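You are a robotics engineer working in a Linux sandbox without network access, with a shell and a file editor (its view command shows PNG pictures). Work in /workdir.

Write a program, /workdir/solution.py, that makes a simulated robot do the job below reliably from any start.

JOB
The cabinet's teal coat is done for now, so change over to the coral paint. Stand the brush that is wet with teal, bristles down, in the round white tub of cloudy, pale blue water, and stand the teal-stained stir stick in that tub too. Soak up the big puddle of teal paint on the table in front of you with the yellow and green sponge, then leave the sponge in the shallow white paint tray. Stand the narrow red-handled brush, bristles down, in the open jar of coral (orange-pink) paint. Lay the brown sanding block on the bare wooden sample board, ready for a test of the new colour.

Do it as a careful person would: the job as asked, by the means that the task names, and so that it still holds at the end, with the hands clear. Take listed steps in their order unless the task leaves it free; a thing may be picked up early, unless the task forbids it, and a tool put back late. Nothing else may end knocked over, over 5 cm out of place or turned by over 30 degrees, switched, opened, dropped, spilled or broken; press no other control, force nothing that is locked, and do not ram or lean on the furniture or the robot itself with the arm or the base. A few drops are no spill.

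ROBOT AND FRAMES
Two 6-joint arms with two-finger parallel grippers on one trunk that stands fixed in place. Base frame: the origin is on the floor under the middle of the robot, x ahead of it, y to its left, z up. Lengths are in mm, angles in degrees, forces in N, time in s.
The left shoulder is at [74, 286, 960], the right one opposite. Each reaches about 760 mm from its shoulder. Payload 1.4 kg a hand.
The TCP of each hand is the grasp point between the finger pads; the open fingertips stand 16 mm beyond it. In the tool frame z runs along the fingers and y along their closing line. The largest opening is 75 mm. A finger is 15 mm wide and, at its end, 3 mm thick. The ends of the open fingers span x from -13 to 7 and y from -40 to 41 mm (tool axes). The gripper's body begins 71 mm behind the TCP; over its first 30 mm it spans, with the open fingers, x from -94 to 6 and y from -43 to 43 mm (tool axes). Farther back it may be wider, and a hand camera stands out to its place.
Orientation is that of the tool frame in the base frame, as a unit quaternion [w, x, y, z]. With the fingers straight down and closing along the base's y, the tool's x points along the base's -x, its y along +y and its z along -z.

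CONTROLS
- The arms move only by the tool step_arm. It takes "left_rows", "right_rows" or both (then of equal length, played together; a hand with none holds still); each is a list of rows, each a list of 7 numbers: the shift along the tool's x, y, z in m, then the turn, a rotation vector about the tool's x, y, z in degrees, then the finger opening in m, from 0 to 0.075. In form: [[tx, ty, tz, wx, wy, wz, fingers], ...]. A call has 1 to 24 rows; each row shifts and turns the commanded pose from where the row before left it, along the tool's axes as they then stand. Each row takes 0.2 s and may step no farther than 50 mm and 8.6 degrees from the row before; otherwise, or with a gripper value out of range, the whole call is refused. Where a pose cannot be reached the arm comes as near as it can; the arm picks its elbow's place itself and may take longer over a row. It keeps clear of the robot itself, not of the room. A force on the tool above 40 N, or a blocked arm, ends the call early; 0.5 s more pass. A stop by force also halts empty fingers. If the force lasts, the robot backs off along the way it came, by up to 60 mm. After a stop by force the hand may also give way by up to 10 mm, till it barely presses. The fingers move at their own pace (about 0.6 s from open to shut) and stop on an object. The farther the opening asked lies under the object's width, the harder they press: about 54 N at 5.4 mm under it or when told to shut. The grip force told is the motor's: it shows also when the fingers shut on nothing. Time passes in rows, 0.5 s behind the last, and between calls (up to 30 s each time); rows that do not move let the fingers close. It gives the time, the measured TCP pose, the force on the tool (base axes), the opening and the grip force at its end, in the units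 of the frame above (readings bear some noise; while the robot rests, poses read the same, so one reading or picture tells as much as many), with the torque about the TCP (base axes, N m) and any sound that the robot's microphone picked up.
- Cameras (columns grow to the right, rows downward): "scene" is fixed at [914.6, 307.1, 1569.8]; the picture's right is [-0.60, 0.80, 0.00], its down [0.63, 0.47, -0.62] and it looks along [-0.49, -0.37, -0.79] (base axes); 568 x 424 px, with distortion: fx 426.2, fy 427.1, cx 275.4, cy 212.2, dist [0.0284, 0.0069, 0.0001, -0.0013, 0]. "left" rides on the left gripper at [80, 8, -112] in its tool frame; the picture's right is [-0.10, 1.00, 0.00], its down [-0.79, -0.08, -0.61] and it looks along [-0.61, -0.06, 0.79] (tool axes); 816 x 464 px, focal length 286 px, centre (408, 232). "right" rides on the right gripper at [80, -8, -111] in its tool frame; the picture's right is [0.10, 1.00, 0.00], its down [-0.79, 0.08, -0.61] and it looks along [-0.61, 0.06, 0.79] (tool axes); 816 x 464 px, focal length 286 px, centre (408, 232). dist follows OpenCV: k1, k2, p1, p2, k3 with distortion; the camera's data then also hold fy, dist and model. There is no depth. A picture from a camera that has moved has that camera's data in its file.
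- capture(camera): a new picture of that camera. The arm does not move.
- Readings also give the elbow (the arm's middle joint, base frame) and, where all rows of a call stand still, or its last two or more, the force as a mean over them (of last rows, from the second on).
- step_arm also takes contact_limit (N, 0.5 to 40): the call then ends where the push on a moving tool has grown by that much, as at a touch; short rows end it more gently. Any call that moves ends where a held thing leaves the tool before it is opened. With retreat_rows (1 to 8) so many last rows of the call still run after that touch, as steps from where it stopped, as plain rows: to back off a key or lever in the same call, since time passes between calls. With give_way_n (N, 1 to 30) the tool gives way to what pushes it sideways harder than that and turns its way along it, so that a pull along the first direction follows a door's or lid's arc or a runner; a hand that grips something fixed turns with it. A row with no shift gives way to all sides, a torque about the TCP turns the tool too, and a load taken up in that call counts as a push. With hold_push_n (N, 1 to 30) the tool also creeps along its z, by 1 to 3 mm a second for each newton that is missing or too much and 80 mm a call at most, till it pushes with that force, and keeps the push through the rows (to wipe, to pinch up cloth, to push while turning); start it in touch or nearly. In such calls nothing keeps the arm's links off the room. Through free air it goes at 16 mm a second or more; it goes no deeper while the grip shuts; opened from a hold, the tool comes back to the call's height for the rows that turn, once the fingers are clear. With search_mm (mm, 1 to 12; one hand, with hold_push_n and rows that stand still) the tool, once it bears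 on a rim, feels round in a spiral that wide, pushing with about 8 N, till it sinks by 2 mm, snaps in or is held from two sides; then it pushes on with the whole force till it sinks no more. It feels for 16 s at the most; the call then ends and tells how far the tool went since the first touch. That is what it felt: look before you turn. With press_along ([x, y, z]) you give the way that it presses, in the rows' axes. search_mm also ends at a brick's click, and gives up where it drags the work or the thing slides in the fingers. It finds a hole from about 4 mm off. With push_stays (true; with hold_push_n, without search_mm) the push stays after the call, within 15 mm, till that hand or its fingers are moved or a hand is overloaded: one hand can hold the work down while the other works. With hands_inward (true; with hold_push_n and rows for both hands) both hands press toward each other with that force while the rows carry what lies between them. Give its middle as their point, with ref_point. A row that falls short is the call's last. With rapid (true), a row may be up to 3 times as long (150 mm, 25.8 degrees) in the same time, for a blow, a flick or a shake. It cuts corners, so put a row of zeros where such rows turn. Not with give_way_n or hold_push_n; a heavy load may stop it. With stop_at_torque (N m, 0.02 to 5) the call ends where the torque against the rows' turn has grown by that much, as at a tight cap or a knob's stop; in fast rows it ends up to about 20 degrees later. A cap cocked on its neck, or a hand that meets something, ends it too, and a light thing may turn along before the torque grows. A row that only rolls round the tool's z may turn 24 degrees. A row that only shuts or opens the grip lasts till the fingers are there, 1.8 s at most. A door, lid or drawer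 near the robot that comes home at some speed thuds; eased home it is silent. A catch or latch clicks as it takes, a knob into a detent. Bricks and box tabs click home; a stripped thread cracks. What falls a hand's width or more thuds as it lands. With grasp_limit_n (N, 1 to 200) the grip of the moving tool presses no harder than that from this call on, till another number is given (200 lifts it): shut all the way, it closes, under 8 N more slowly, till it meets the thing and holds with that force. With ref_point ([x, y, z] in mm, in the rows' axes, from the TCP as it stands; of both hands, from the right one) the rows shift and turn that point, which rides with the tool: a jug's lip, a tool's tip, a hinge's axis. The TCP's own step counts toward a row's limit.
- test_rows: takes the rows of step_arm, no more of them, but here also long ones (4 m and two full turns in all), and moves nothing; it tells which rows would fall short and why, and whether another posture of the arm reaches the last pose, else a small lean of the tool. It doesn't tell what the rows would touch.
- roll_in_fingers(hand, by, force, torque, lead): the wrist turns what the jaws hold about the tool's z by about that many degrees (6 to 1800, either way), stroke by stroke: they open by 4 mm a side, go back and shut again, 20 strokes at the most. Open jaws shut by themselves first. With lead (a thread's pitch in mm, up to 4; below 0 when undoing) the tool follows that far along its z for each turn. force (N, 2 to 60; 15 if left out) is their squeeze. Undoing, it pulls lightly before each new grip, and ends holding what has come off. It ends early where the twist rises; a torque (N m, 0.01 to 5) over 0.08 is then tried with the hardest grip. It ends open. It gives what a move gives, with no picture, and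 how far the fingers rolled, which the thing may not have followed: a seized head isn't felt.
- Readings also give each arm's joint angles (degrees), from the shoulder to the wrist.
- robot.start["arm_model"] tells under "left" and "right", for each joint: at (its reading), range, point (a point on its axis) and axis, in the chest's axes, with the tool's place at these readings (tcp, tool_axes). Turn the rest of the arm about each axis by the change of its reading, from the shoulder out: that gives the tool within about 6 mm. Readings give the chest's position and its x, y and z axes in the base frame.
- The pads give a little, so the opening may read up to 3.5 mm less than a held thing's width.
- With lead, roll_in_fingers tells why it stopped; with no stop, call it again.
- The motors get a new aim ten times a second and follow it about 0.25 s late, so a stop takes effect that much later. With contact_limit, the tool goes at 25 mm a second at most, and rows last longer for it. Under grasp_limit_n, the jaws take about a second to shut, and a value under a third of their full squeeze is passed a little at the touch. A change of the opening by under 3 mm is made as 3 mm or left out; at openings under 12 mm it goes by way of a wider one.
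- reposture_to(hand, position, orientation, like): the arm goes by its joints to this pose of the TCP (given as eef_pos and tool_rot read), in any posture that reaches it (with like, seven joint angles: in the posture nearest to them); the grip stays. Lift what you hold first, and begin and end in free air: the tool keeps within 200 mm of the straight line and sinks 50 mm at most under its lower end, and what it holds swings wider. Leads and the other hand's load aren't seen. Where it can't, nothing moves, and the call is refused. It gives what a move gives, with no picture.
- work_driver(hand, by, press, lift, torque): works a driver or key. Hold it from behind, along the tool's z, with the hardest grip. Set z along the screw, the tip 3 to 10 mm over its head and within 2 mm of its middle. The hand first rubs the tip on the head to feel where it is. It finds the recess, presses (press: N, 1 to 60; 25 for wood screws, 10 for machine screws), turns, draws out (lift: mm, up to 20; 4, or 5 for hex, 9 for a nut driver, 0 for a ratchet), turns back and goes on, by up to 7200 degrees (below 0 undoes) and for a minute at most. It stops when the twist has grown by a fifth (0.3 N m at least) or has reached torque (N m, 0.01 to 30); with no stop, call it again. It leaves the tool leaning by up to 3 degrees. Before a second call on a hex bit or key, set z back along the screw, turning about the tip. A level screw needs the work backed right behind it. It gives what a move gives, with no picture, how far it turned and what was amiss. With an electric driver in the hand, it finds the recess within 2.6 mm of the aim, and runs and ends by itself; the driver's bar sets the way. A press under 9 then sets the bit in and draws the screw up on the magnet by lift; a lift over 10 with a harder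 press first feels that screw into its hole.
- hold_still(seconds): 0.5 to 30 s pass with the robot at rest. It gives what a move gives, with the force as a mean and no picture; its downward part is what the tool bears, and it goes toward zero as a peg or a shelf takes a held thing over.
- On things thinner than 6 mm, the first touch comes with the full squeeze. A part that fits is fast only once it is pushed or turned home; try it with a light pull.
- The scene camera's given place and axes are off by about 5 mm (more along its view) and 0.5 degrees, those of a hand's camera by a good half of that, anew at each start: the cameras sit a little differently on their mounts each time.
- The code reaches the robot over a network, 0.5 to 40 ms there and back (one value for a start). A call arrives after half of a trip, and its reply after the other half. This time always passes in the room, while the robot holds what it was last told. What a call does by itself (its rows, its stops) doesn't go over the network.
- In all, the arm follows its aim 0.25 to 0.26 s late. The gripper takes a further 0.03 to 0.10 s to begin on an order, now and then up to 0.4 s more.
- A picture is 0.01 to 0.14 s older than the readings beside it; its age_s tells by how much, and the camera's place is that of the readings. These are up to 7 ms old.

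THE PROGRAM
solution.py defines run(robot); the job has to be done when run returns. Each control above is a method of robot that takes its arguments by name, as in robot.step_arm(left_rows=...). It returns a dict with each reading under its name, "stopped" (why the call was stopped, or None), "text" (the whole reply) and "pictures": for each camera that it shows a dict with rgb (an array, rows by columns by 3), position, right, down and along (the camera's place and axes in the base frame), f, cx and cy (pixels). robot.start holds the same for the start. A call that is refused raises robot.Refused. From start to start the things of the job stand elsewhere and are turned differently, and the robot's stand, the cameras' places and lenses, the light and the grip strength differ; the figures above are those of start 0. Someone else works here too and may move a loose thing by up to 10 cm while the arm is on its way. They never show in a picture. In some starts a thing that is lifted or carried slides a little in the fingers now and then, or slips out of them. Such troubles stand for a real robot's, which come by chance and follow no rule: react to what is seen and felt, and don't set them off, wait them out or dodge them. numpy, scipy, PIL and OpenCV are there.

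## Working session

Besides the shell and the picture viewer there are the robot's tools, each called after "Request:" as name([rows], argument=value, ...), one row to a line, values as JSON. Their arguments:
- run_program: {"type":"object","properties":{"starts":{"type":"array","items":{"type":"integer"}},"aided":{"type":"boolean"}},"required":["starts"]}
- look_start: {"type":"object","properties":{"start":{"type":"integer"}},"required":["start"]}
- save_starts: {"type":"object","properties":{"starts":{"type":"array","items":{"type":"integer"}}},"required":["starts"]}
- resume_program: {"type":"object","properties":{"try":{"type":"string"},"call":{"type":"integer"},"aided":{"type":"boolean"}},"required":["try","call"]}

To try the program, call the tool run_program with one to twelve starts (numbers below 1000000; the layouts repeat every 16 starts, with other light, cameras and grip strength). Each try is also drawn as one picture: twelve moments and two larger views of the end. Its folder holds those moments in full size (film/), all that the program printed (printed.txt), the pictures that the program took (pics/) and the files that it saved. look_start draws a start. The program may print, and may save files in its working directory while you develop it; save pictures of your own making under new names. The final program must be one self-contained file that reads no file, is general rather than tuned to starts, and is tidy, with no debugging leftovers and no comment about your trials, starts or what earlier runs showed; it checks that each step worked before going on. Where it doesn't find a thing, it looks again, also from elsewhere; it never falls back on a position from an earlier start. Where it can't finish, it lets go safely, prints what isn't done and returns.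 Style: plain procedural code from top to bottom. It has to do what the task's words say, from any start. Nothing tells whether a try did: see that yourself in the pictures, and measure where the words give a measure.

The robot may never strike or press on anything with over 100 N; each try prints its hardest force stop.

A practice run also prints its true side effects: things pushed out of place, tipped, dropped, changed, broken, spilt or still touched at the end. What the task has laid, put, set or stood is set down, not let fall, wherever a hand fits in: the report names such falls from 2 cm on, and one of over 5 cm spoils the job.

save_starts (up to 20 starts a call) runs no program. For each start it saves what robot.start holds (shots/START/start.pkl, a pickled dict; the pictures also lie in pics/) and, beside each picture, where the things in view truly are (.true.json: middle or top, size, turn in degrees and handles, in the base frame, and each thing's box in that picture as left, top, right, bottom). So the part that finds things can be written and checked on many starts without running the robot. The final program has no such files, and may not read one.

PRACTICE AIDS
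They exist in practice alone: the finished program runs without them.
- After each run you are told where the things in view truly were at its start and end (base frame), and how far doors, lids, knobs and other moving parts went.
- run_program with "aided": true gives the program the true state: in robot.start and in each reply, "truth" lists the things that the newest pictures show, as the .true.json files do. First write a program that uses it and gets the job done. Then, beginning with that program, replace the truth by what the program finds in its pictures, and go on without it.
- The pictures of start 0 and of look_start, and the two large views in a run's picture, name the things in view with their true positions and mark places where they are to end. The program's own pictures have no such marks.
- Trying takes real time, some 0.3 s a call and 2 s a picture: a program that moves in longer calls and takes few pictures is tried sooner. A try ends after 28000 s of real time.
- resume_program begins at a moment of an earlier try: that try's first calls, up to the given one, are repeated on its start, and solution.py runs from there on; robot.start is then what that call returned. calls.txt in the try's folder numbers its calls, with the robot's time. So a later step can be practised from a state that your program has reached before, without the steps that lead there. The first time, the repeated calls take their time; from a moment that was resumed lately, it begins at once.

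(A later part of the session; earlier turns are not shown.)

```bash
cd /workdir; cat src/e_plan.py src/f_motion.py
```

```text
# ---------------------------------------------------------------- clearance

# balls (x, y, z, radius) that fill the hand; a finger's y counts from its inner face
FINGER_BALLS = np.array([[1, 1.5, 13.5, 2.5], [-6, 2, 7, 3], [1, 3, 3, 3.5], [-14, 4, -4, 4.5], [0, 4, -9, 5],
                         [-24, 6, -20, 6.5], [-2, 6, -22, 7], [-38, 8, -38, 9], [-4, 9, -38, 10],
                         [-82, 8, -62, 9], [-58, 8, -58, 10], [-30, 8, -58, 10], [3, 8, -58, 12], [4, 21, -55, 9]])
BODY_BALLS = np.array([[-76, -25, -89, 21], [-76, 25, -89, 21], [-12, -25, -89, 21], [-12, 25, -89, 21],
                       [-44, 0, -120, 45], [-44, 0, -178, 45], [10, 0, -125, 20], [45, 0, -125, 20],
                       [88, -6, -120, 23], [88, 6, -120, 23]])
TIPS, BODY = np.r_[0:4, 14:18], slice(2 * len(FINGER_BALLS), None)
MAP_X, MAP_Y = np.arange(150, 950, 5.0), np.arange(-650, 650, 5.0)


def arm_balls(hand, q, opening):
    """Balls that fill the fingers, the hand and the arm, in the base frame."""
    points, R = arm_links(hand, q)
    finger = FINGER_BALLS + [0, opening / 2, 0, 0]
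    local = np.vstack([finger, finger * [1, -1, 1, 1], BODY_BALLS])
    motor = points[3] + turn(Z, q[0]) @ turn(Y, q[1:4].sum()) @ [-5, 0, 62]
    arm = np.vstack([np.linspace(points[0], points[1], 5)[2:], np.linspace(points[1], points[2], 6)[1:], motor])
    return np.vstack([np.c_[carry((points[4], R), local[:, :3]), local[:, 3]], np.c_[arm, np.full(len(arm), 45)]])


def thing_balls(name, pose):
    """Balls along a long thing, or round the edges of a squat one."""
    length, width, height = SIZE[name]
    radius = min(height / 2, 6)
    if name in LONG:
        along = np.linspace(radius - length / 2, length / 2 - radius, 14)
        aside = np.where(along > 0, width, min(width, 24)) / 2 - radius
        local = np.vstack([np.c_[along, side * aside, np.full(14, height / 2)] for side in (1, -1)])
    else:
        local = np.array(list(itertools.product(np.linspace(6 - length / 2, length / 2 - 6, 5),
                                                np.linspace(6 - width / 2, width / 2 - 6, 4), (6, height - 6))))
    return np.c_[carry(pose, local), np.full(len(local), radius)]


def swept(balls, shifts):
    """The balls along a way that goes through these shifts and ends where they are."""
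    stops = np.vstack([shifts, np.zeros(3)])
    stops = np.vstack([stops, (stops[1:] + stops[:-1]) / 2])
    return (balls + np.c_[stops, np.zeros(len(stops))][:, None]).reshape(-1, 4)


def gap(balls, poses):
    """The least distance of the balls from the things and from the robot's trunk."""
    points, radii = balls[:, :3], balls[:, 3]
    trunk = np.hypot(np.maximum(points[:, 0] - 125, 0), np.maximum(points[:, 2] - 960, 0))
    return (np.min([trunk] + [distance_to(name, pose, points) for name, pose in poses.items()], 0) - radii).min()


def table_gap(balls):
    return (balls[:, 2] - balls[:, 3]).min() - TABLE


def clutter_gap(world, balls):
    """The least distance of the balls from whatever else is on the table."""
    pixels = (balls[None, :, :2] - [MAP_X[0], MAP_Y[0]]) / 5
    aside = sample(world["clutter"], np.clip(pixels, 0, [len(MAP_X) - 1, len(MAP_Y) - 1]))[0]
    return (np.hypot(aside, np.maximum(balls[:, 2] - TABLE - 55, 0)) - balls[:, 3]).min()


def obstacles(world, *besides):
    return {name: pose_of(world, name) for name, where in world["where"].items()
            if name not in besides and where not in SIDE}


def joint_cost(world, hand, tool):
    """Grows as the pose nears the joints' limits; infinite beyond them."""
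    q = joints_for(hand, tool)
    q = q - joint_errors(hand, q, world["mean"])
    margins = np.minimum(q - JOINT_LOW, JOINT_HIGH - q)
    return 3 * np.exp(-margins / [5, 5, 8, 5, 5, 5]).sum() if margins.min() > 1 else np.inf


def room_cost(world, hand, tool, opening, poses, shifts):
    """Grows as the arm, coming by way of these shifts, nears anything; infinite where it would touch."""
    balls = arm_balls(hand, joints_for(hand, tool), opening)
    body = swept(balls[BODY], shifts)
    fine = min(gap(swept(balls, shifts), poses), table_gap(np.delete(balls, TIPS, 0)) + 4)
    wide = min(gap(body, poses), table_gap(body))
    if fine < 0.5 or wide < 4:
        return np.inf
    return 5 * np.exp(-fine / 4) + 5 * np.exp(-wide / 10) + 2 * np.exp(-max(clutter_gap(world, body), 0) / 10)


def cheapest(options, further_cost):
    """The cheapest of the options (cost so far, item), as (cost, item); further costs are worked out as needed."""
    best = (np.inf, None)
    for cost, item in sorted(options, key=lambda option: option[0]):
        if cost >= best[0]:
            break
        best = min(best, (cost + further_cost(item), item), key=lambda option: option[0])
    return best


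# ---------------------------------------------------------------- grasps and goals

STEPS = {WET: TUB, STICK: TUB, SPONGE: TRAY, NARROW: JAR, BLOCK: BOARD}
GRIP_WIDTH = {WET: 25, STICK: 18, NARROW: 16, SPONGE: 60, BLOCK: 62}
SQUEEZE = {WET: 200, STICK: 200, NARROW: 200, SPONGE: 8, BLOCK: 200}
# costs, and places of the tip on the vessel's floor from the far wall (-1) to the wall that it leans to (1):
# brushes slide until they lean right across, and the stick goes in beside the brush
FOOTINGS = {WET: ((0, -1), (1.2, -0.5), (3, 0)), STICK: ((0, 0.75), (0.3, 0.55)), NARROW: ((0, -1), (2.5, -0.6))}


def tool_turn(facing, pitch):
    return turn(Z, facing) @ turn(Y, pitch) @ TOOL_AXES


def release_opening(name):
    return min(GRIP_WIDTH[name] + 24.0, 75.0)


def grasps(name):
    """Ways to hold a thing, as (cost, pose of the tool in the thing's frame)."""
    if name in LONG:
        usual = {WET: -50, STICK: -55, NARROW: -35}[name]
        ways = [(abs(pitch - 95) / 25 + (facing == 0) + abs(shift) / 15, facing, pitch, 0, usual + shift)
                for facing in (180, 0) for pitch in (50, 62, 75, 90, 102, 112) for shift in (0, 15, -15, -28)]
    else:
        ends = (0, 12, 24, -12) if name == SPONGE else (0, 18, 34, -18)
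        ways = [(abs(pitch - 90) / 45 + abs(end) / 30 + abs(roll) / 4, facing, pitch, roll, -end * heading(facing)[0])
                for facing in (0, 180) for pitch in (105, 90, 75, 62, 52, 46, 41) for end in ends
                for roll in (0, 9, -9, 16, -16)]
    found = []
    for cost, facing, pitch, roll, along in ways:
        R = turn(X, roll) @ tool_turn(facing, pitch)
        tip = (FINGER_BALLS[:4, :3] @ R[2] - FINGER_BALLS[:4, 3]).min() - GRIP_WIDTH[name] / 2 * abs(R[2, 1])
        height = (0 if name in LONG else 7 - abs(roll) / 4) - tip
        found.append((cost, (np.array([along, (height - SIZE[name][2] / 2) * R[2, 1] / -R[1, 1], height]), R)))
    return found


def squared(grasp):
    """The grasp once the fingers have turned the thing square to their faces."""
    closing = grasp[1][:, 1] * np.sign(grasp[1][1, 1])
    return grasp[0] * [1, 0, 1], Rotation.align_vectors([Y], [closing])[0].as_matrix() @ grasp[1]


def approach(world, name, goal, target):
    """Shifts from the goal to where the thing waits above it, and to where it is just short of touching."""
    if target not in ROUND:
        return np.outer([50, 20], Z)
    out = (tip_of(name, goal) - pose_of(world, target)[0]) * [1, 1, 0]
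    entry = out * (0.15 if name == STICK else -1) + (SIZE[target][2] - 6) * Z
    return np.array([entry + 30 * Z, entry])


def crowding(world, name, goal):
    """How much a standing thing's handle will be in the arms' way during the later steps."""
    later = list(STEPS)[list(STEPS).index(name) + 1:]
    places = [pose_of(world, other)[0] for other in {*later, *map(STEPS.get, later)} - {STEPS[name]}
              if other in world["where"]]
    if SPONGE in later and len(world["puddle"]):
        places.append(world["puddle"].mean(0))
    end, cost = carry(goal, -SIZE[name][0] / 2 * X), 0.0
    for place in places:
        lane = place + np.outer((0, 70, 140), unit(arm_base("left" if place[1] > 0 else "right") - place))
        cost += 4 * np.exp(-np.linalg.norm((lane - end)[:, :2], axis=1).min() / 50)
    return cost


def stand_goals(world, name, vessel):
    """Poses of a long thing on the vessel's floor, leaning to its rim, as (cost, pose)."""
    (floor_radius, rim_radius, floor), middle = VESSEL[vessel], pose_of(world, vessel)[0]
    _, width, height = SIZE[name]
    others, found = obstacles(world, name, vessel), []
    for (cost, footing), toward in itertools.product(FOOTINGS[name], range(0, 360, 15)):
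        for spin in range(0, 180, 30):
            across, along = np.abs(turn(Z, spin)[:2, :2]) @ [width / 2, height / 2]
            out = footing * (np.sqrt(floor_radius**2 - across**2) - 0.8 * along - 3)
            way = np.array([SIZE[vessel][2] - floor - 0.5 * along, rim_radius - 3 - out])
            lean = bearing(way) - np.degrees(np.arcsin(min(along, 12) / np.linalg.norm(way)))
            tip = middle + out * heading(toward) + (floor + along * np.sin(np.radians(lean))) * Z
            goal = leaning(name, tip, (toward, lean, spin))
            if spin == 0:
                in_the_way = crowding(world, name, goal)
            room = gap(swept(thing_balls(name, goal), approach(world, name, goal, vessel)), others)
            total = cost + in_the_way + 0.8 * np.sin(np.radians(spin)) + 6 * np.exp(-room / 4)
            if room > 0:
                found += [(total, goal), (total, leaning(name, tip, (toward, lean, spin + 180)))]
    return found


def lay_goals(world, name, support):
    """Poses of a squat thing flat on the support and within its edges, as (cost, pose)."""
    base, (length, width, _) = pose_of(world, support), SIZE[name]
    room = np.array(SIZE[support][:2]) / 2 - (14 if support == TRAY else 0)
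    height = 3.0 if support == TRAY else SIZE[support][2]
    found = []
    for yaw, x, y in itertools.product(range(0, 360, 10), (-30, -15, 0, 15, 30), (-10, 0, 10)):
        R = turn(Z, yaw)
        over = (np.abs([x, y]) + np.abs(R[:2, :2]) @ [length / 2, width / 2] - room).max()
        if over < (0 if support == TRAY else 18):
            cost = np.hypot(x, y) / 40 + np.exp(over / 10)
            found.append((cost, chain(base, (np.array([x, y, height]), R))))
    return found


def goals_for(world, name):
    return (stand_goals if name in LONG else lay_goals)(world, name, STEPS[name])


def best_goal(world, hand, name, grasp, goals, target):
    """The goal that is easiest to reach with this grasp, as (cost, pose of the thing)."""
    poses = obstacles(world, name)

    def further_cost(goal):
        tool = chain(goal, grasp)
        cost = joint_cost(world, hand, tool)
        if cost < np.inf:
            shifts = approach(world, name, goal, target)
            cost += 0.3 * joint_cost(world, hand, shifted(tool, shifts[0]))
        return cost if cost == np.inf else cost + room_cost(world, hand, tool, release_opening(name), poses, shifts)

    return cheapest(goals, further_cost)


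def best_entry(world, hand, name, tool, poses):
    """The best opening with which to come down round a thing, as (cost, opening)."""
    cost = joint_cost(world, hand, tool)
    if cost < np.inf:
        cost += 0.3 * joint_cost(world, hand, shifted(tool, 70 * Z))
    spare = ((0, 26), (0.7, 18), (1.8, 12)) if name in LONG else ((0, 15),)
    options = [(cost + extra, min(GRIP_WIDTH[name] + more, 75.0)) for extra, more in spare]
    return cheapest(options, lambda opening: room_cost(world, hand, tool, opening, poses, np.outer([90, 30], Z)))


def best_way(world, name, goals, target, besides=()):
    """The best hand and grasp to take a thing from where it lies to one of the goals, as (cost, (hand, grasp))."""
    pose, poses = pose_of(world, name), obstacles(world, name, *besides)
    least = min((cost for cost, _ in goals), default=np.inf)
    options = [(least + cost + best_entry(world, hand, name, chain(pose, grasp), poses)[0], (hand, grasp))
               for hand in SIDE for cost, grasp in grasps(name)]
    return cheapest(options, lambda way: best_goal(world, way[0], name, squared(way[1]), goals, target)[0] - least)


def spare_goals(world, name):
    """Free places on the table, as (cost, pose); the cost tells how hard the thing's own step is from there."""
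    goals = goals_for(world, name) if STEPS[name] in world["where"] else []
    ways = [(cost + min(best_goal(world, hand, name, grasp, goals, STEPS[name])[0], 20), hand, grasp)
            for hand in SIDE for cost, grasp in grasps(name) if cost < 0.85]
    poses, (low, high), here, found = obstacles(world, name), world["area"], pose_of(world, name)[0], []
    for place in itertools.product(np.arange(low[0] + 20, 620, 30), np.arange(low[1], high[1], 40), range(0, 360, 30)):
        goal = lying(place)
        balls = thing_balls(name, goal)
        paint = np.linalg.norm(world["puddle"][::9, None, :2] - balls[:, :2], axis=2).min(initial=999)
        room = min(gap(balls, poses), clutter_gap(world, balls), paint)
        if room > 22 and (balls[:, :2] > low - [15, 60]).all():
            onward = min(cost + joint_cost(world, hand, chain(goal, grasp)) for cost, hand, grasp in ways)
            found.append((onward + 6 * np.exp(-room / 20) + np.linalg.norm(goal[0] - here) / 300, goal))
    return sorted(found, key=lambda option: option[0])[:150]


def plan(world, name):
    """What to move next for this thing's step, as (thing, target, goals, (hand, grasp)).

    That is the thing itself to its target, or else a neighbour out of the way or the thing to a handier place."""
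    goals = goals_for(world, name)
    cost, way = best_way(world, name, goals, STEPS[name])
    options = [(cost, (name, STEPS[name], goals, way))]
    if cost > 7:
        balls = thing_balls(name, pose_of(world, name))
        for other, pose in obstacles(world, name).items():
            if other in STEPS and world["where"][other] == TOP and gap(balls, {other: pose}) < 45:
                freed = best_way(world, name, goals, STEPS[name], [other])[0] + 2
                if freed < cost:
                    places = spare_goals(world, other)
                    effort, way = best_way(world, other, places, TOP)
                    options.append((freed + max(effort - 10, 0), (other, TOP, places, way)))
    if min(cost for cost, _ in options) > 9:
        places = spare_goals(world, name)
        effort, way = best_way(world, name, places, TOP)
        options.append((effort + 2, (name, TOP, places, way)))
    return cheapest(options, lambda _: 0)[1]
# ---------------------------------------------------------------- moving

# how far each joint trails its command while it turns
FRICTION = np.array([0.2, 0.7, 0.55, 0.42, 0.4, 0.3])


class Setback(Exception):
    """Something didn't go as planned, and the step has to be taken up anew."""


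def play(world, hand, poses, **options):
    """Commands the poses, as the arm reads them."""
    arm, rows = world[hand], []
    for pose in poses:
        start, count = arm["aim"], int(max(apart(arm["aim"], pose) / (49, 8.4))) + 1
        for k in range(count):
            step = between(start, pose, (k + 1) / count)
            shift, R = chain(inverse(arm["aim"]), step)
            rows.append(np.r_[shift / 1000, turn_vector(R), arm["grip"] / 1000].tolist())
            arm["aim"] = step
    for first in range(0, len(rows), 24):
        reply = world["reply"] = world["robot"].step_arm(**{hand + "_rows": rows[first:first + 24]}, **options)
        name, trouble = held_by(world, hand), reply["stopped"]
        if name and (reply[hand + "_opening"] < 0.45 * GRIP_WIDTH[name] or "left the tool" in (trouble or "")):
            forget(world, name)
            trouble = f"the {name} slipped out of the fingers"
        if trouble or "out of reach" in reply["text"]:
            arm["aim"], arm["lead"] = read_pose(reply, hand), np.zeros(6)
            raise Setback(trouble or "a pose was out of reach")


def command_for(world, hand, q):
    wanted = q - joint_errors(hand, q, world["mean"]) + world[hand]["lead"]
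    return forward(hand, np.clip(wanted, JOINT_LOW + 0.8, JOINT_HIGH - 0.8))


def follow(world, hand, path, rest):
    """Goes through these true joint angles, leading each joint by its friction, and rests for some rows."""
    arm, q, poses = world[hand], true_joints(world, hand), []
    keep = np.exp(-np.abs(path[-1] - q).max() / 40)
    fade(world, (hand, "play"), keep, np.sqrt(1 - keep**2) * np.array(PARTS[hand, "play"]))
    for before, after in zip([q, *path], path):
        arm["lead"] = np.clip(arm["lead"] + 4 * (after - before), -FRICTION, FRICTION)
        poses.append(command_for(world, hand, after))
    play(world, hand, poses + poses[-1:] * rest)


def within_limits(world, hand, tool):
    errors = joint_errors(hand, joints_for(hand, tool), world["mean"])
    return np.clip(joints_for(hand, tool, JOINT_LOW[2] + errors[2]), JOINT_LOW + errors, JOINT_HIGH + errors)


def eased(count):
    """Shares of a way that begin and end gently."""
    return (1 - np.cos(np.linspace(0, np.pi, count + 1)[1:])) / 2


def line(world, hand, *stops, step=12.0):
    """Moves the tool straight to each of these poses in turn."""
    path = []
    for start, end in zip([true_tool(world, hand), *stops], stops):
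        bend = np.abs(within_limits(world, hand, end) - within_limits(world, hand, start)).max()
        count = int(max(*apart(start, end) / (step, 4), bend / 2.5)) + 2
        path += [within_limits(world, hand, between(start, end, share)) for share in eased(count)]
    follow(world, hand, path, 2)


def settle(world, hand, tool, tries=3):
    """Corrects the command until the tool rests at the pose. Gives the distance that is left."""
    arm, q = world[hand], within_limits(world, hand, tool)
    for _ in range(tries):
        if (apart(true_tool(world, hand), tool) < (1.5, 0.8)).all():
            break
        error = q - true_joints(world, hand)
        lead = np.where(arm["lead"] * error > 0, arm["lead"] + 0.8 * error,
                        np.clip(arm["lead"] + 3 * error, -FRICTION, FRICTION))
        arm["lead"] = np.clip(lead, -FRICTION - 1.2, FRICTION + 1.2)
        play(world, hand, [command_for(world, hand, q)] * 2)
    return apart(true_tool(world, hand), tool)[0]


def set_grip(world, hand, opening, **options):
    world[hand]["grip"] = opening
    play(world, hand, [world[hand]["aim"]] * 2, **options)
    return world["reply"][hand + "_opening"]


def joint_path(hand, stops):
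    """Rows of joint angles from the first of the stops through the others; it slows down where each call ends."""
    rows = [max(*apart(forward(hand, a), forward(hand, b)) / (26, 5), np.abs(b - a).max() / 5) + 1e-3
            for a, b in zip(stops, stops[1:])]
    way = np.r_[0, np.cumsum(rows)]
    calls = int(way[-1] / 22) + 1
    shares = np.concatenate([(k + eased(24 if k < calls - 1 else int(way[-1] / calls) + 2)) / calls
                             for k in range(calls)])
    return np.array([np.interp(shares * way[-1], way, joint) for joint in np.transpose(stops)]).T


def travel(world, hand, tool):
    """Goes to the pose by the way that keeps best clear of everything, and a load over the table."""
    name, poses = held_by(world, hand), obstacles(world)
    start, opening = true_tool(world, hand), max(world["reply"][hand + "_opening"], world[hand]["grip"])
    other = other_hand(hand)
    neighbour = arm_balls(other, true_joints(world, other), 75)[BODY]

    def risk(path):
        gaps = []
        for q in path[1:-1]:
            balls = arm_balls(hand, q, opening)
            if name:
                load = chain(forward(hand, q), anchored(world, name))
                balls = np.vstack([balls, thing_balls(name, load)])
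                gaps.append(50 + 0.3 * (load[0][:2] - world["area"][0] + [0, 60]).min())
            spans = np.linalg.norm(balls[:, None, :3] - neighbour[:, :3], axis=2) - balls[:, 3:] - neighbour[:, 3]
            gaps.append(min(gap(balls, poses), table_gap(balls), spans.min() - 20, clutter_gap(world, balls) + 15))
        return 12 * np.exp(-np.clip(gaps, -60, None) / 12).sum()

    def raised(pose, up, back):
        return within_limits(world, hand, shifted(pose, up * Z + back * unit((arm_base(hand) - pose[0]) * [1, 1, 0])))

    detours = [(0, 0), (60, 0), (130, 0), (200, 0), (60, 110), (180, 110)]
    paths = [joint_path(hand, [true_joints(world, hand), raised(start, *first), raised(tool, *last), raised(tool, 0, 0)])
             for first in detours for last in detours]
    follow(world, hand, list(cheapest([(0.1 * len(path), path) for path in paths], risk)[1]), 4)


def parking_place(hand):
    return np.array([230.0, 470.0 * SIDE[hand], 1000.0]), tool_turn(30 * SIDE[hand], 80)


def park(world, hand):
    """Takes an empty hand out of the way, to where its camera overlooks the table."""
    tool = parking_place(hand)
    if not held_by(world, hand) and apart(true_tool(world, hand), tool)[0] > 40:
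        travel(world, hand, tool)
    if not held_by(world, hand) and world[hand]["grip"] < 75:
        set_grip(world, hand, 75.0)


def overlook(world, hand, point):
    """Takes the hand to where its camera sees the point beside the fingers, from a new side."""
    here, poses, options = true_tool(world, hand), obstacles(world), []
    for facing, pitch, aside in itertools.product(range(0, 360, 20), (95, 75, 55), (115, -115)):
        R = tool_turn(facing, pitch)
        tool = point - R @ [20, aside, 170], R
        if (tool[0][:2] > world["area"][0] - [0, 60]).all() or not held_by(world, hand):
            cost = apart(here, tool)[1] / 60 + 6 * (apart(here, tool)[0] < 80) + joint_cost(world, hand, tool)
            options.append((cost + 6 * hidden(point[None], chain(tool, world[hand]["mount"]), poses, None)[0], tool))

    def further_cost(tool):
        hanging = np.array([[*tool[0], 55.0]])
        return room_cost(world, hand, tool, 75, poses, [0 * Z]) + 6 * np.exp(-gap(hanging, poses) / 15)

    tool = cheapest(options, further_cost)[1]
    if tool:
        travel(world, hand, tool)


def withdraw(world):
    """After a setback, lifts the hands clear and sets the arms' commands to where the arms are."""
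    robot = world["robot"]
    for hand in SIDE:
        tool = true_tool(world, hand)
        if apart(tool, parking_place(hand))[0] < 40:
            continue
        try:
            if not held_by(world, hand) and world[hand]["grip"] == 0:
                set_grip(world, hand, min(world["reply"][hand + "_opening"] + 20, 75.0))
            line(world, hand, shifted(tool, np.clip(TABLE + 260 - tool[0][2], 0, 90) * Z))
            position, R = read_pose(world["reply"], hand)
            world["reply"] = robot.reposture_to(
                hand=hand, position=position.tolist(), like=list(world["reply"][hand + "_joint angles"]),
                orientation=np.roll(Rotation.from_matrix(R).as_quat(), 1).tolist())
            world[hand].update(aim=(position, R), lead=np.zeros(6))
        except (Setback, robot.Refused) as reason:
            print(f"the {hand} hand didn't get clear: {reason}")
```

```bash
cd /workdir; cat src/g_task.py; cat dev/wrap.py dev/build.sh dev/t_plan.py dev/lib.py dev/ed.py dev/lg.sh dev/relook.py
```

```text
# ---------------------------------------------------------------- finding the things

def unknown(world):
    return [name for name in THINGS if name not in world["where"]]


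def covered(world, camera, points, margin):
    """Which points of the table are under, beside or behind one of the known things."""
    poses = all_poses(world)
    near = [distance_to(name, pose, points) < margin for name, pose in poses.items()]
    near += [np.linalg.norm(points - pose[0], axis=1) < SIZE[name][0] / 2 for name, pose in poses.items()
             if name in (*ROUND, TRAY)]
    return np.any(near, 0) | hidden(points, camera, poses, None)


def map_clutter(world):
    """From the last scene picture, notes how far each spot of the table is from anything but the things of the job."""
    view, camera = world["shots"][-1]
    grid = table_grid(MAP_X, MAP_Y, 12)
    pixels = project(view, camera, grid)
    light = sample(view["levels"], pixels)[..., 0]
    odd = (light > 0) & ((sample(view["grey"], pixels) < 0.3) | (light < 0.5)) & (grid[..., 0] > 400)
    odd &= (sample(view["teal"], pixels) < 0.2) & ~covered(world, camera, grid.reshape(-1, 3), 20).reshape(odd.shape)
    odd = cv2.morphologyEx(np.uint8(odd), cv2.MORPH_OPEN, np.ones((3, 3)))
    world["clutter"] = 5 * cv2.distanceTransform(1 - odd, cv2.DIST_L2, 5)


def paint_in_view(world):
    """Points of the table, 2 mm apart, that are teal in the last picture."""
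    view, camera = world["shots"][-1]
    grid = table_grid(np.arange(300, 720, 2.0), np.arange(-420, 300, 2.0))
    pixels = project(view, camera, grid)
    points = grid[(sample(view["teal"], pixels) > 0.5) & (sample(view["open"], pixels) > 0.9)]
    return points[~covered(world, camera, points, 9)]


def extend_puddle(world):
    """Adds what the last picture shows of the largest patch of paint to the puddle's outline."""
    points = np.vstack([world["puddle"], paint_in_view(world)])
    if len(points):
        crowd = (np.linalg.norm(points[::7, None] - points[::3], axis=2) < 35).sum(1)
        world["puddle"] = points[np.linalg.norm(points - points[::7][crowd.argmax()], axis=1) < 70]


def survey(world):
    """Finds the things, the puddle and the rest of what is on the table."""
    pictures = world["robot"].start["pictures"]
    for source in ("scene", *SIDE):
        look(world, source, unknown(world), pictures[source])
    look(world, "scene", unknown(world), pictures["scene"])
    map_clutter(world)
    extend_puddle(world)
    places = np.array([pose[0][:2] for pose in all_poses(world).values()] + [(450, 0)])
    world["area"] = places.min(0), places.max(0)
    for hand in SIDE:
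        park(world, hand)
    for source in (*SIDE, "scene"):
        look(world, source, unknown(world))
        extend_puddle(world)
    map_clutter(world)


def locate(world, name):
    """Looks for a thing from more and more places. True once a picture shows it."""
    if name in look(world, "scene", [name]):
        return True
    for hand in SIDE:
        park(world, hand)
    for source in ("scene", *SIDE):
        if name in look(world, source, [name]):
            return True
    spots = [np.array([520.0, y, TABLE]) for y in (-250, -50, 50, 280)]
    if name in world["where"]:
        spots = [middle_of(name, pose_of(world, name))] * 2
    for spot in spots:
        free = [hand for hand in SIDE if not held_by(world, hand)]
        hand = min(free, key=lambda side: np.linalg.norm(arm_base(side) - spot))
        park(world, other_hand(hand))
        overlook(world, hand, spot)
        if name in look(world, hand, [name]):
            return True
    return False


def find(world, name):
    """Makes sure where a thing is; if it isn't near its noted place, it is sought all over the table."""
    if name in world["where"] and locate(world, name):
        return
    forget(world, name)
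    if not locate(world, name):
        raise Setback(f"the {name} can't be found")


# ---------------------------------------------------------------- picking and placing

def take(world, hand, name, grasp):
    """Grips a lying thing and lifts it."""
    park(world, other_hand(hand))
    planned = pose_of(world, name)
    tool = chain(planned, grasp)
    up = unit(Z - tool[1][2, 1] * tool[1][:, 1])
    world[hand]["grip"] = 75.0
    travel(world, hand, shifted(tool, (SIZE[name][2] + 75) * up))
    for _ in range(2):
        fade(world, name, 1.0, FLAT / 5)
        if name not in look(world, hand, [name]):
            forget(world, name)
            raise Setback(f"the {name} isn't where it was")
        tool = chain(pose_of(world, name), grasp)
        opening = best_entry(world, hand, name, tool, obstacles(world, name))[1]
        if not opening or (apart(pose_of(world, name), planned) > (22, 8)).any():
            raise Setback(f"the {name} needs another grasp")
        world[hand]["grip"] = opening
        above = shifted(tool, (SIZE[name][2] + 10) * up)
        line(world, hand, above)
    settle(world, hand, above)
    low = shifted(tool, -2.0 * (name in LONG) * Z)
    line(world, hand, low, step=6)
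    if settle(world, hand, low, 2) > 9:
        raise Setback(f"the fingers didn't get down beside the {name}")
    width = set_grip(world, hand, 0.0, grasp_limit_n=SQUEEZE[name])
    if not 0.6 * GRIP_WIDTH[name] < width < GRIP_WIDTH[name] + 8:
        raise Setback(f"the fingers didn't close on the {name}")
    gripping = true_tool(world, hand)
    note(world, name, hand, chain(gripping, inverse(squared(chain(inverse(pose_of(world, name)), gripping)))))
    world[hand]["slide"] = np.zeros(3)
    world[hand].pop("imprint", None)
    world["reply"] = world["robot"].hold_still(seconds=1.0)
    look(world, hand)
    line(world, hand, shifted(tool, 60 * Z))
    check_hold(world, hand)


def check_hold(world, hand, *wanted):
    """Sees how the thing lies in the fingers now. Gives the names of the things that were seen."""
    seen = look(world, hand)
    seen |= look(world, "scene", list(set(wanted) - seen))
    if not seen >= set(wanted):
        seen |= look(world, other_hand(hand), list(set(wanted) - seen))
    return seen


def put(world, hand, target, goals):
    """Sets the held thing down at the best of the goals, and lets go."""
    name = held_by(world, hand)
    hold = anchored(world, name)
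    goal = best_goal(world, hand, name, inverse(hold), goals, target)[1]
    if goal is None:
        raise Setback(f"the {name} can't be set down as it is held")
    shifts, watched = approach(world, name, goal, target), [target] if target != TOP else []
    bases = [pose_of(world, other) for other in watched]
    tool = chain(goal, inverse(hold))
    travel(world, hand, shifted(tool, shifts[0]))
    for shift in (shifts[1], 8 * unit(shifts[1])):
        check_hold(world, hand, *watched)
        moves = [pose_of(world, other)[0] - base[0] for other, base in zip(watched, bases)]
        if any((apart(pose_of(world, other), base) > (18, 8)).any() for other, base in zip(watched, bases)):
            raise Setback(f"the {target} has moved")
        if (apart(anchored(world, name), hold) > (18, 7)).any():
            raise Setback(f"the {name} has slid in the fingers")
        tool = shifted(chain(goal, inverse(anchored(world, name))), sum(moves))
        line(world, hand, shifted(tool, shift))
        settle(world, hand, shifted(tool, shift), 2)
    line(world, hand, shifted(tool, -3 * Z), step=5)
    if apart(true_tool(world, hand), tool)[0] > 14:
        raise Setback(f"the {name} didn't get down to its place")
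    pose = shifted(goal, sum(moves))
    if name != STICK and target in ROUND:
        pose = leaning(name, tip_of(name, pose) + 5 * Z, (bearing(-pose[1][:, 0]), 45, 0))
    note(world, name, target, pose)
    set_grip(world, hand, release_opening(name))
    away = -60 * tool[1][:, 2] if target in ROUND else 60 * Z
    line(world, hand, shifted(tool, away))
    world["shots"] = []
    look(world, hand)
    look(world, "scene", [name])


def in_place(world, name):
    """Whether the thing, as last seen, stands in its vessel or lies on its support."""
    target = STEPS[name]
    if world["where"].get(name) != target or target not in world["where"]:
        return False
    pose = chain(inverse(pose_of(world, target)), pose_of(world, name))
    if target in ROUND:
        tip = tip_of(name, pose)
        return np.hypot(*tip[:2]) < SIZE[target][0] / 2 + 12 and tip[2] < SIZE[target][2] - 25
    return (np.abs(pose[0][:2]) < np.array(SIZE[target][:2]) / 2 - 28).all()


# ---------------------------------------------------------------- soaking up the puddle

def wiping_stops(world, hand, paint):
    """Tool poses that press the held sponge on the paint and then sweep it over all of it."""
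    grasp, poses = inverse(anchored(world, SPONGE)), obstacles(world)

    def stop_cost(goal):
        room = gap(thing_balls(SPONGE, goal), poses)
        return best_goal(world, hand, SPONGE, grasp, [(0, goal)], TOP)[0] + (5 * np.exp(-room / 4) if room > 2 else np.inf)

    options = []
    for yaw in range(0, 360, 15):
        frame = lying([0, 0, yaw])
        local = carry(inverse(frame), paint)[:, :2]
        middle = (local.min(0) + local.max(0)) / 2
        sweep = np.maximum(np.ptp(local, axis=0) / 2 - np.array(SIZE[SPONGE][:2]) / 2 + 14, 5)
        stops, total = [], 0
        for corner in ((0, 0), (1, 1), (-1, 1), (-1, -1), (1, -1)):
            places = [middle + sweep * corner + shift for shift in itertools.product((0, 8, -8, 18, -18), repeat=2)]
            cost, goal = cheapest([(np.linalg.norm(place - places[0]) / 6, (carry(frame, [*place, 0]), frame[1]))
                                   for place in places], stop_cost)
            stops += [chain(goal, grasp)] if goal else []
            total += min(cost, 15)
        options.append((total if stops else np.inf, stops))
    return cheapest(options, lambda _: 0)[1]


def soak(world, hand):
    """Presses the held sponge on the puddle and wipes, until no more than a trace is seen."""
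    if not len(world["puddle"]):
        raise Setback("the puddle can't be found")
    paint = world["puddle"]
    for turn_number in range(3):
        stops = wiping_stops(world, hand, paint)
        if not stops:
            raise Setback("the puddle is out of reach")
        travel(world, hand, shifted(stops[0], 40 * Z))
        hold = anchored(world, SPONGE)
        check_hold(world, hand)
        stops = [shifted(chain(chain(stop, hold), inverse(anchored(world, SPONGE))), -3 * Z) for stop in stops]
        line(world, hand, stops[0], step=6)
        world["reply"] = world["robot"].hold_still(seconds=2.5)
        line(world, hand, *stops[1:], stops[min(1, len(stops) - 1)], stops[0], step=5)
        line(world, hand, shifted(stops[0], 50 * Z))
        overlook(world, hand, world["puddle"].mean(0))
        left = []
        for source in (hand, "scene"):
            look(world, source)
            points = paint_in_view(world)
            left.append(points[np.linalg.norm(points - world["puddle"].mean(0), axis=1) < 95])
        paint = max(left, key=len)
        print("LEFT", [len(a) for a in left], len(world["puddle"]))
        if len(paint) < 12:
            world["soaked"] = True
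            return
    world["soaked"] = True


# ---------------------------------------------------------------- the job

def holder_of(world, name):
    return world["where"][name] if world["where"].get(name) in SIDE else None


def set_aside(world, hand):
    """Lays what the hand holds on a free part of the table."""
    put(world, hand, TOP, spare_goals(world, held_by(world, hand)))


def advance(world, name):
    """Does the next part of one thing's step."""
    target, hand = STEPS[name], holder_of(world, name)
    for side in SIDE:
        if side != hand and held_by(world, side):
            set_aside(world, side)
    if not hand:
        find(world, name)
        find(world, target)
        move = plan(world, name)
        if not move:
            raise Setback(f"no way was found to take the {name} to the {target}")
        thing, destination, goals, (hand, grasp) = move
        take(world, hand, thing, grasp)
        if destination == TOP:
            put(world, hand, TOP, goals)
            return
    if name == SPONGE and not world["soaked"]:
        soak(world, hand)
    if target not in world["where"]:
        find(world, target)
    goals = goals_for(world, name)
    if best_goal(world, hand, name, inverse(anchored(world, name)), goals, target)[1] is None:
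        set_aside(world, hand)
        return
    put(world, hand, target, goals)
    park(world, hand)
    look(world, hand)
    if name == STICK and in_place(world, WET):
        look(world, other_hand(hand), [WET])
    find(world, name)


def run(robot):
    world = new_world(robot)
    survey(world)
    for name in STEPS:
        for _ in range(8):
            if in_place(world, name):
                break
            try:
                advance(world, name)
            except Setback as reason:
                print(reason)
                withdraw(world)
    for hand in SIDE:
        park(world, hand)
    look(world, "scene")
    for name, target in STEPS.items():
        if not in_place(world, name):
            print(f"Not done: the {name} isn't at the {target}.")


# ---- practice logging
import pickle as _pickle, time as _time, traceback as _tb, copy as _copy
_TN={'wet paint brush':WET,'used stir stick':STICK,'wax sponge':SPONGE,'narrow paint brush':NARROW,'sanding block':BLOCK,'brush water tub':TUB,'white paint tray':TRAY,'coral paint jar':JAR,'bare sample board':BOARD}
np.set_printoptions(precision=1,suppress=True,linewidth=200)
_S={'n':0,'truth':{},'calls':[],'depth':0,'looks':[]}
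_F=open('log.txt','w')
def _log(*a): print(' '*_S['depth']+' '.join(str(x) for x in a),file=_F,flush=True)
def _tr(n):
    t=_S['truth'].get(n)
    if not t: return ''
    return 'TRUE c%s yaw %s tilt %s z %s'%([round(x) for x in t['centre']],t.get('yaw'),t.get('tilt'),t.get('foot_top_z',t.get('top_z')))
def _est(w,n):
    if n not in w['where']: return 'unknown'
    p=pose_of(w,n);return 'EST %s c%s yaw %.0f tilt %.0f'%(w['where'][n],[round(x) for x in middle_of(n,p)],bearing(p[1][:,0]),np.degrees(np.arccos(np.clip(p[1][2,2],-1,1))))
class _R:
    def __init__(s,r): s.r=r;s.start=r.start;s.Refused=r.Refused
    def __getattr__(s,k):
        def f(**kw):
            r=getattr(s.r,k)(**kw);_S['n']+=1
            for t in r.get('truth') or []:
                if t['name'] in _TN:
                    n=_TN[t['name']];o=_S['truth'].get(n)
                    if o and _S.get('w') and _S['w']['where'].get(n) not in SIDE and np.linalg.norm(np.subtract(o['centre'],t['centre']))>9 and n not in _S.get('busy',()): _log('!!MOVED call',_S['n'],n,o['centre'],'->',t['centre'])
                    _S['truth'][n]=t
            if 'w' in _S: _S['busy']=[n for n,x in _S['w']['where'].items() if x in SIDE]+(_S.get('busy',[]) if not r.get('truth') else [])
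            _S['calls'].append((k,kw,{a:b for a,b in r.items() if k=='capture' or a!='pictures'}))
            if r.get('stopped'): _log('!!STOP call',_S['n'],r['stopped'][:110])
            for l in r['text'].split('\n'):
                if any(x in l for x in ('sound','heard','thud','leant','out of reach')): _log('!!TEXT call',_S['n'],l[:200])
            return r
        return f
def _wrap(name,show=None):
    if name not in globals(): return
    g=globals()[name]
    def f(w,*a,**k):
        _S['depth']+=1;_S['w']=w
        if name=='look': before=_copy.deepcopy({k:v for k,v in w.items() if k not in('robot','shots','clutter','reply','left','right')});before.update({h:{a:b for a,b in w[h].items() if a!='imprint'} for h in SIDE})
        try: r=g(w,*a,**k)
        except Setback as e:
            if not hasattr(e,'told'): e.told=1;_log('!!SETBACK #%d'%_S['n'],name,e)
            raise
        finally: _S['depth']-=1
        if name=='look': _S['looks'].append(dict(n=_S['n'],src=a[0],wanted=list(a[1]) if len(a)>1 else [],start=len(a)>2,before=before,reply={k:v for k,v in w['reply'].items() if k!='pictures'},truth=dict(_S['truth']),after=_copy.deepcopy({k:w[k] for k in('mean','anchor','where')})))
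        _log('#%d t%.0f'%(_S['n'],w['reply']['time']),name,*[x for x in a if isinstance(x,(str,float,int))],show(w,r,*a) if show else '-> %s'%(r,))
        return r
    globals()[name]=f
def _mv(w,r,h,*a):
    tool=a[0] if np.ndim(a[-1])==0 else a[-1]
    t=true_tool(w,h)
    return 'to %s err %s %.1fdeg op %.0f'%(tool[0].round(),t[0]-tool[0],apart(t,tool)[1],w['reply'][h+'_opening'])
def _mv2(w,r,h,*a): return _mv(w,r,h,[x for x in a if isinstance(x,tuple)][-1],0)
def _lk(w,r,src,*a):
    s=' '.join('%s %.2f/%.1f'%(n[:3]+n[-1],*g) for n,g in w['grades'].items() if g[1]>.1)
    for n in [x for x in [src in SIDE and held_by(w,src)] if x]+list(a[0] if a and len(a[0])<4 else []): s+='\n        ~ '+n+' '+_est(w,n)+' '+_tr(n)
    return s
for _n in ('travel','line','settle'): _wrap(_n,_mv2)
_wrap('look',_lk)
_wrap('set_grip',lambda w,r,h,*a:'-> %.1f %.0fN'%(r,w['reply'][h+'_finger_force']))
_wrap('take',lambda w,r,h,n,g,*a:'grasp %s %s'%(g[0],g[1][:,2]*10))
_wrap('put',lambda w,r,h,t,*a:'')
_wrap('advance',lambda w,r,n:'%s %s'%(_est(w,n),_tr(n)))
_wrap('plan',lambda w,r,n:'-> %s'%(r and (r[0],r[1],r[3][0]),))
_search=search
def search(shot,poses,n):
    r=_search(shot,poses,n);_log('  search',n,'-> %s %s'%(None if r is None else (middle_of(n,r).round(),round(bearing(r[1][:,0]))),_tr(n)));return r
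_track=track
def track(*a):
    r=_track(*a);big=np.abs(r[1]-a[4]).max()>3.5 or r[0]<.45;_log('  !!SLIDE' if big else '  track','%.2f'%r[0],r[1]);return r
_best=best_suspect
def best_suspect(shots,n,sus,others,dev):
    if dev is STANDING: _log('  suspects',*['%.2f+%.2f/%.1f y%.0f'%(s,*f[:2],bearing(f[2][1][:,0])) for s,f in [(s,fit_alone(shots,n,p,others,dev)) for s,p in sus]])
    return _best(shots,n,sus,others,dev)
for _n in ('locate','soak','withdraw','set_aside','overlook'): _wrap(_n)
_run=run
def run(robot):
    t0=_time.time();r=_R(robot)
    try:
        _run(r)
    except Exception: _log(_tb.format_exc());print(_tb.format_exc()[-700:])
    _pickle.dump((robot.start,_S['calls'],_S['looks']),open('log.pkl','wb'))
    for n in STEPS: _log('FINAL',n,_est(_S['w'],n),_tr(n))
    _log('END calls',_S['n'],'real',round(_time.time()-t0),'cpu',round(_time.process_time()))
#!/bin/bash
cd /workdir
python - "$@" <<'P'
import glob,sys
parts=[open(f).read().strip('\n') for f in sorted(glob.glob('src/*.py'))]
s='\n\n\n'.join(parts)+'\n'
if 'final' not in sys.argv: s+=open('dev/wrap.py').read()
compile(s,'solution.py','exec');open('solution.py','w').write(s);print(len(s.split('\n')),'lines')
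P
exec(open('/workdir/dev/lib.py').read())
for s in range(int(sys.argv[1]),int(sys.argv[2])):
    rb=fake(s);T=truth(s);w=new_world(rb)
    for n in THINGS: note(w,n,TOP,lying(T[n]))
    w['view']=view_of(w,'scene',rb.start['pictures']['scene']);map_clutter(w);extend_puddle(w,'scene')
    P=np.array([T[n][:2] for n in THINGS]);w['area']=P.min(0),P.max(0)
    for n in STEPS:
      for k in range(3):
        t0=time.time();m=plan(w,n)
        if m is None: print(s,n,'NONE');del w['where'][n];break
        th,t,goals,(h,g)=m;c=best_way(w,th,goals,t)[0] if t!=TOP else 0
        c2,goal=best_goal(w,h,th,squared(g),goals,t);tool=chain(goal,squared(g));extra=''
        ce,op=best_entry(w,h,th,chain(pose_of(w,th),g),obstacles(w,th))
        if th==SPONGE and t!=TOP:
            note(w,th,h,inverse(squared(g)));st=wiping_stops(w,h,w['puddle']);extra='wipe %s'%(None if not st else len(st))
            if st:
                cov=np.any([distance_to(SPONGE,chain(between(a,b,x),anchored(w,SPONGE)),w['puddle']+5*Z)<-3 for a,b in zip(st,st[1:]+st[1:2]) for x in (0,.3,.6,1)],0);extra+=' cover %.2f n%d'%(cov.mean(),len(cov))
        print(s,th[:5],'->',t[:4],h[0],'%.1f (%.1f+%.1f)'%(c,ce,c2),'x%d f%d p%d'%(g[0][0],-np.sign(g[1][0,0]),np.degrees(np.arctan2(-g[1][2,2],g[1][0,2]*-np.sign(g[1][0,0])))),'r%d op%d'%(np.degrees(np.arcsin(g[1][2,1])),op),'to %d lean %d spin %d'%(bearing(-goal[1][:,0]),np.degrees(np.arccos(-goal[1][2,0])),bearing(goal[1][2,[2,1]])) if t in ROUND else place_of(goal).round() if t==TOP else '',extra,'%.0fs'%(time.time()-t0))
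        if t in ROUND and th!=STICK: goal=leaning(th,tip_of(th,goal)+5*Z,(bearing(-goal[1][:,0]),45,0))
        note(w,th,t,goal)
        if t!=TOP: break
import pickle,json,time,sys,glob,os
for f in sorted(glob.glob('/workdir/src/*.py')): exec(compile(open(f).read(),f,'exec'))
np.set_printoptions(precision=1,suppress=True,linewidth=170)
TN={'wet paint brush':WET,'used stir stick':STICK,'wax sponge':SPONGE,'narrow paint brush':NARROW,'sanding block':BLOCK,'brush water tub':TUB,'white paint tray':TRAY,'coral paint jar':JAR,'bare sample board':BOARD}
def tplace(t):
    if 'yaw' in t: return np.array([*t['centre'][:2],t['yaw']])
    c=np.array(t['corners'])[:,:2];e=[c[1]-c[0]+c[2]-c[3],c[2]-c[1]+c[3]-c[0]];e=max(e,key=np.linalg.norm)
    return np.array([*c.mean(0),bearing(e)])
def tdict(things): return {TN[t['name']]:tplace(t) for t in things if t['name'] in TN}
def truth(s):
    th={}
    for c in ('scene','right','left'): th.update(tdict(json.load(open(f'/workdir/shots/{s}/pics/000_{c}.true.json'))['things']))
    return th
def start(s): return pickle.load(open(f'/workdir/shots/{s}/start.pkl','rb'))
def perr(n,a,b):
    d=a-b;r=YAW_RANGE[n];d[2]=0 if r==1 else (d[2]+r/2)%r-r/2;return d
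def place_of(p): return np.array([p[0][0],p[0][1],bearing(p[1][:,0])])
def draw(pic,view,camera,poses,sc=2,names=None):
    im=cv2.resize(pic['rgb'][:,:,::-1],None,fx=sc,fy=sc,interpolation=cv2.INTER_CUBIC)
    for n in names or poses:
        P,ac,ed,found,vis=find_edges(view,camera,n,poses,3);u=project(view,camera,carry(poses[n],P));off=np.abs(ed-(u*ac).sum(1))
        for v,f,s,o in zip(u,found,vis,off): cv2.circle(im,tuple(((v+.5)*sc-.5).round().astype(int).tolist()),1,(0,200,0) if f and o<1.5 else (0,0,255) if s else (255,0,0),-1)
    return im
class Rb: pass
def fake(s):
    rb=Rb();rb.start=start(s);return rb
def edit(f,*pairs):
    s=open('/workdir/src/'+f).read()
    for a,b in pairs:
        if isinstance(a,tuple):
            i=s.index(a[0]);j=s.index(a[1],i) if a[1] else len(s);s=s[:i]+b+s[j:]
        else:
            assert a in s,(f,a);s=s.replace(a,b)
    open('/workdir/src/'+f,'w').write(s)
#!/bin/bash
# lg.sh run from to : log lines between call numbers
awk -v a=$2 -v b=$3 '{ if (match($0,/#[0-9]+/)) n=substr($0,RSTART+1,RLENGTH-1)+0; if (n>=a && n<=b) print }' /workdir/runs/$1/log.txt | sed -e 's/  */ /g' | cut -c1-${4:-190}
"""relook.py RUN call [out.png]: replays the look made at that call, and draws it."""
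import sys
exec(open('/workdir/dev/lib.py').read())
def load(run): return pickle.load(open(f'/workdir/runs/{run}/log.pkl','rb'))
def picture_of(data,L):
    st,calls,looks=data
    return st['pictures'][L['src']] if L['start'] else calls[L['n']-1][2]['pictures'][L['src']]
def world_of(L):
    import copy
    w=copy.deepcopy(L['before']);w['reply']=L['reply'];w['shots']=[]
    for h in SIDE: w[h].setdefault('slide',np.zeros(3))
    return w
def tr(L,n):
    t=L['truth'].get(n)
    return t and 'TRUE c%s yaw %s tilt %s'%([round(x) for x in t['centre']],t.get('yaw'),t.get('tilt'))
def est(w,n):
    if n not in w['where']: return 'unknown'
    p=pose_of(w,n);return 'EST %s c%s yaw %.0f tilt %.0f'%(w['where'][n],[round(x) for x in middle_of(n,p)],bearing(p[1][:,0]),np.degrees(np.arccos(np.clip(p[1][2,2],-1,1))))
if __name__=='__main__':
    data=load(sys.argv[1]);ims=[]
    for n in sys.argv[2].split(','):
        L=[l for l in data[2] if l['n']==int(n)][-1];w=world_of(L);pic=picture_of(data,L)
        t=time.time();r=look(w,L['src'],L['wanted'],pic);print(n,L['src'],L['wanted'],'%.1fs'%(time.time()-t),' '.join('%s %.2f/%.1f'%(k[:3]+k[-1],*g) for k,g in w['grades'].items() if g[1]>.1))
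        for k in L['wanted']: print('   ',k,est(w,k),tr(L,k))
        im=draw(pic,w['shots'][-1][0],camera_pose(w,L['src'],w['mean']),all_poses(w),sc=2 if L['src']=='scene' else 1.4)
        ims.append(cv2.copyMakeBorder(im,0,0,0,1143-im.shape[1],0))
    cv2.imwrite('/workdir/dev/v.png',np.vstack(ims))
```

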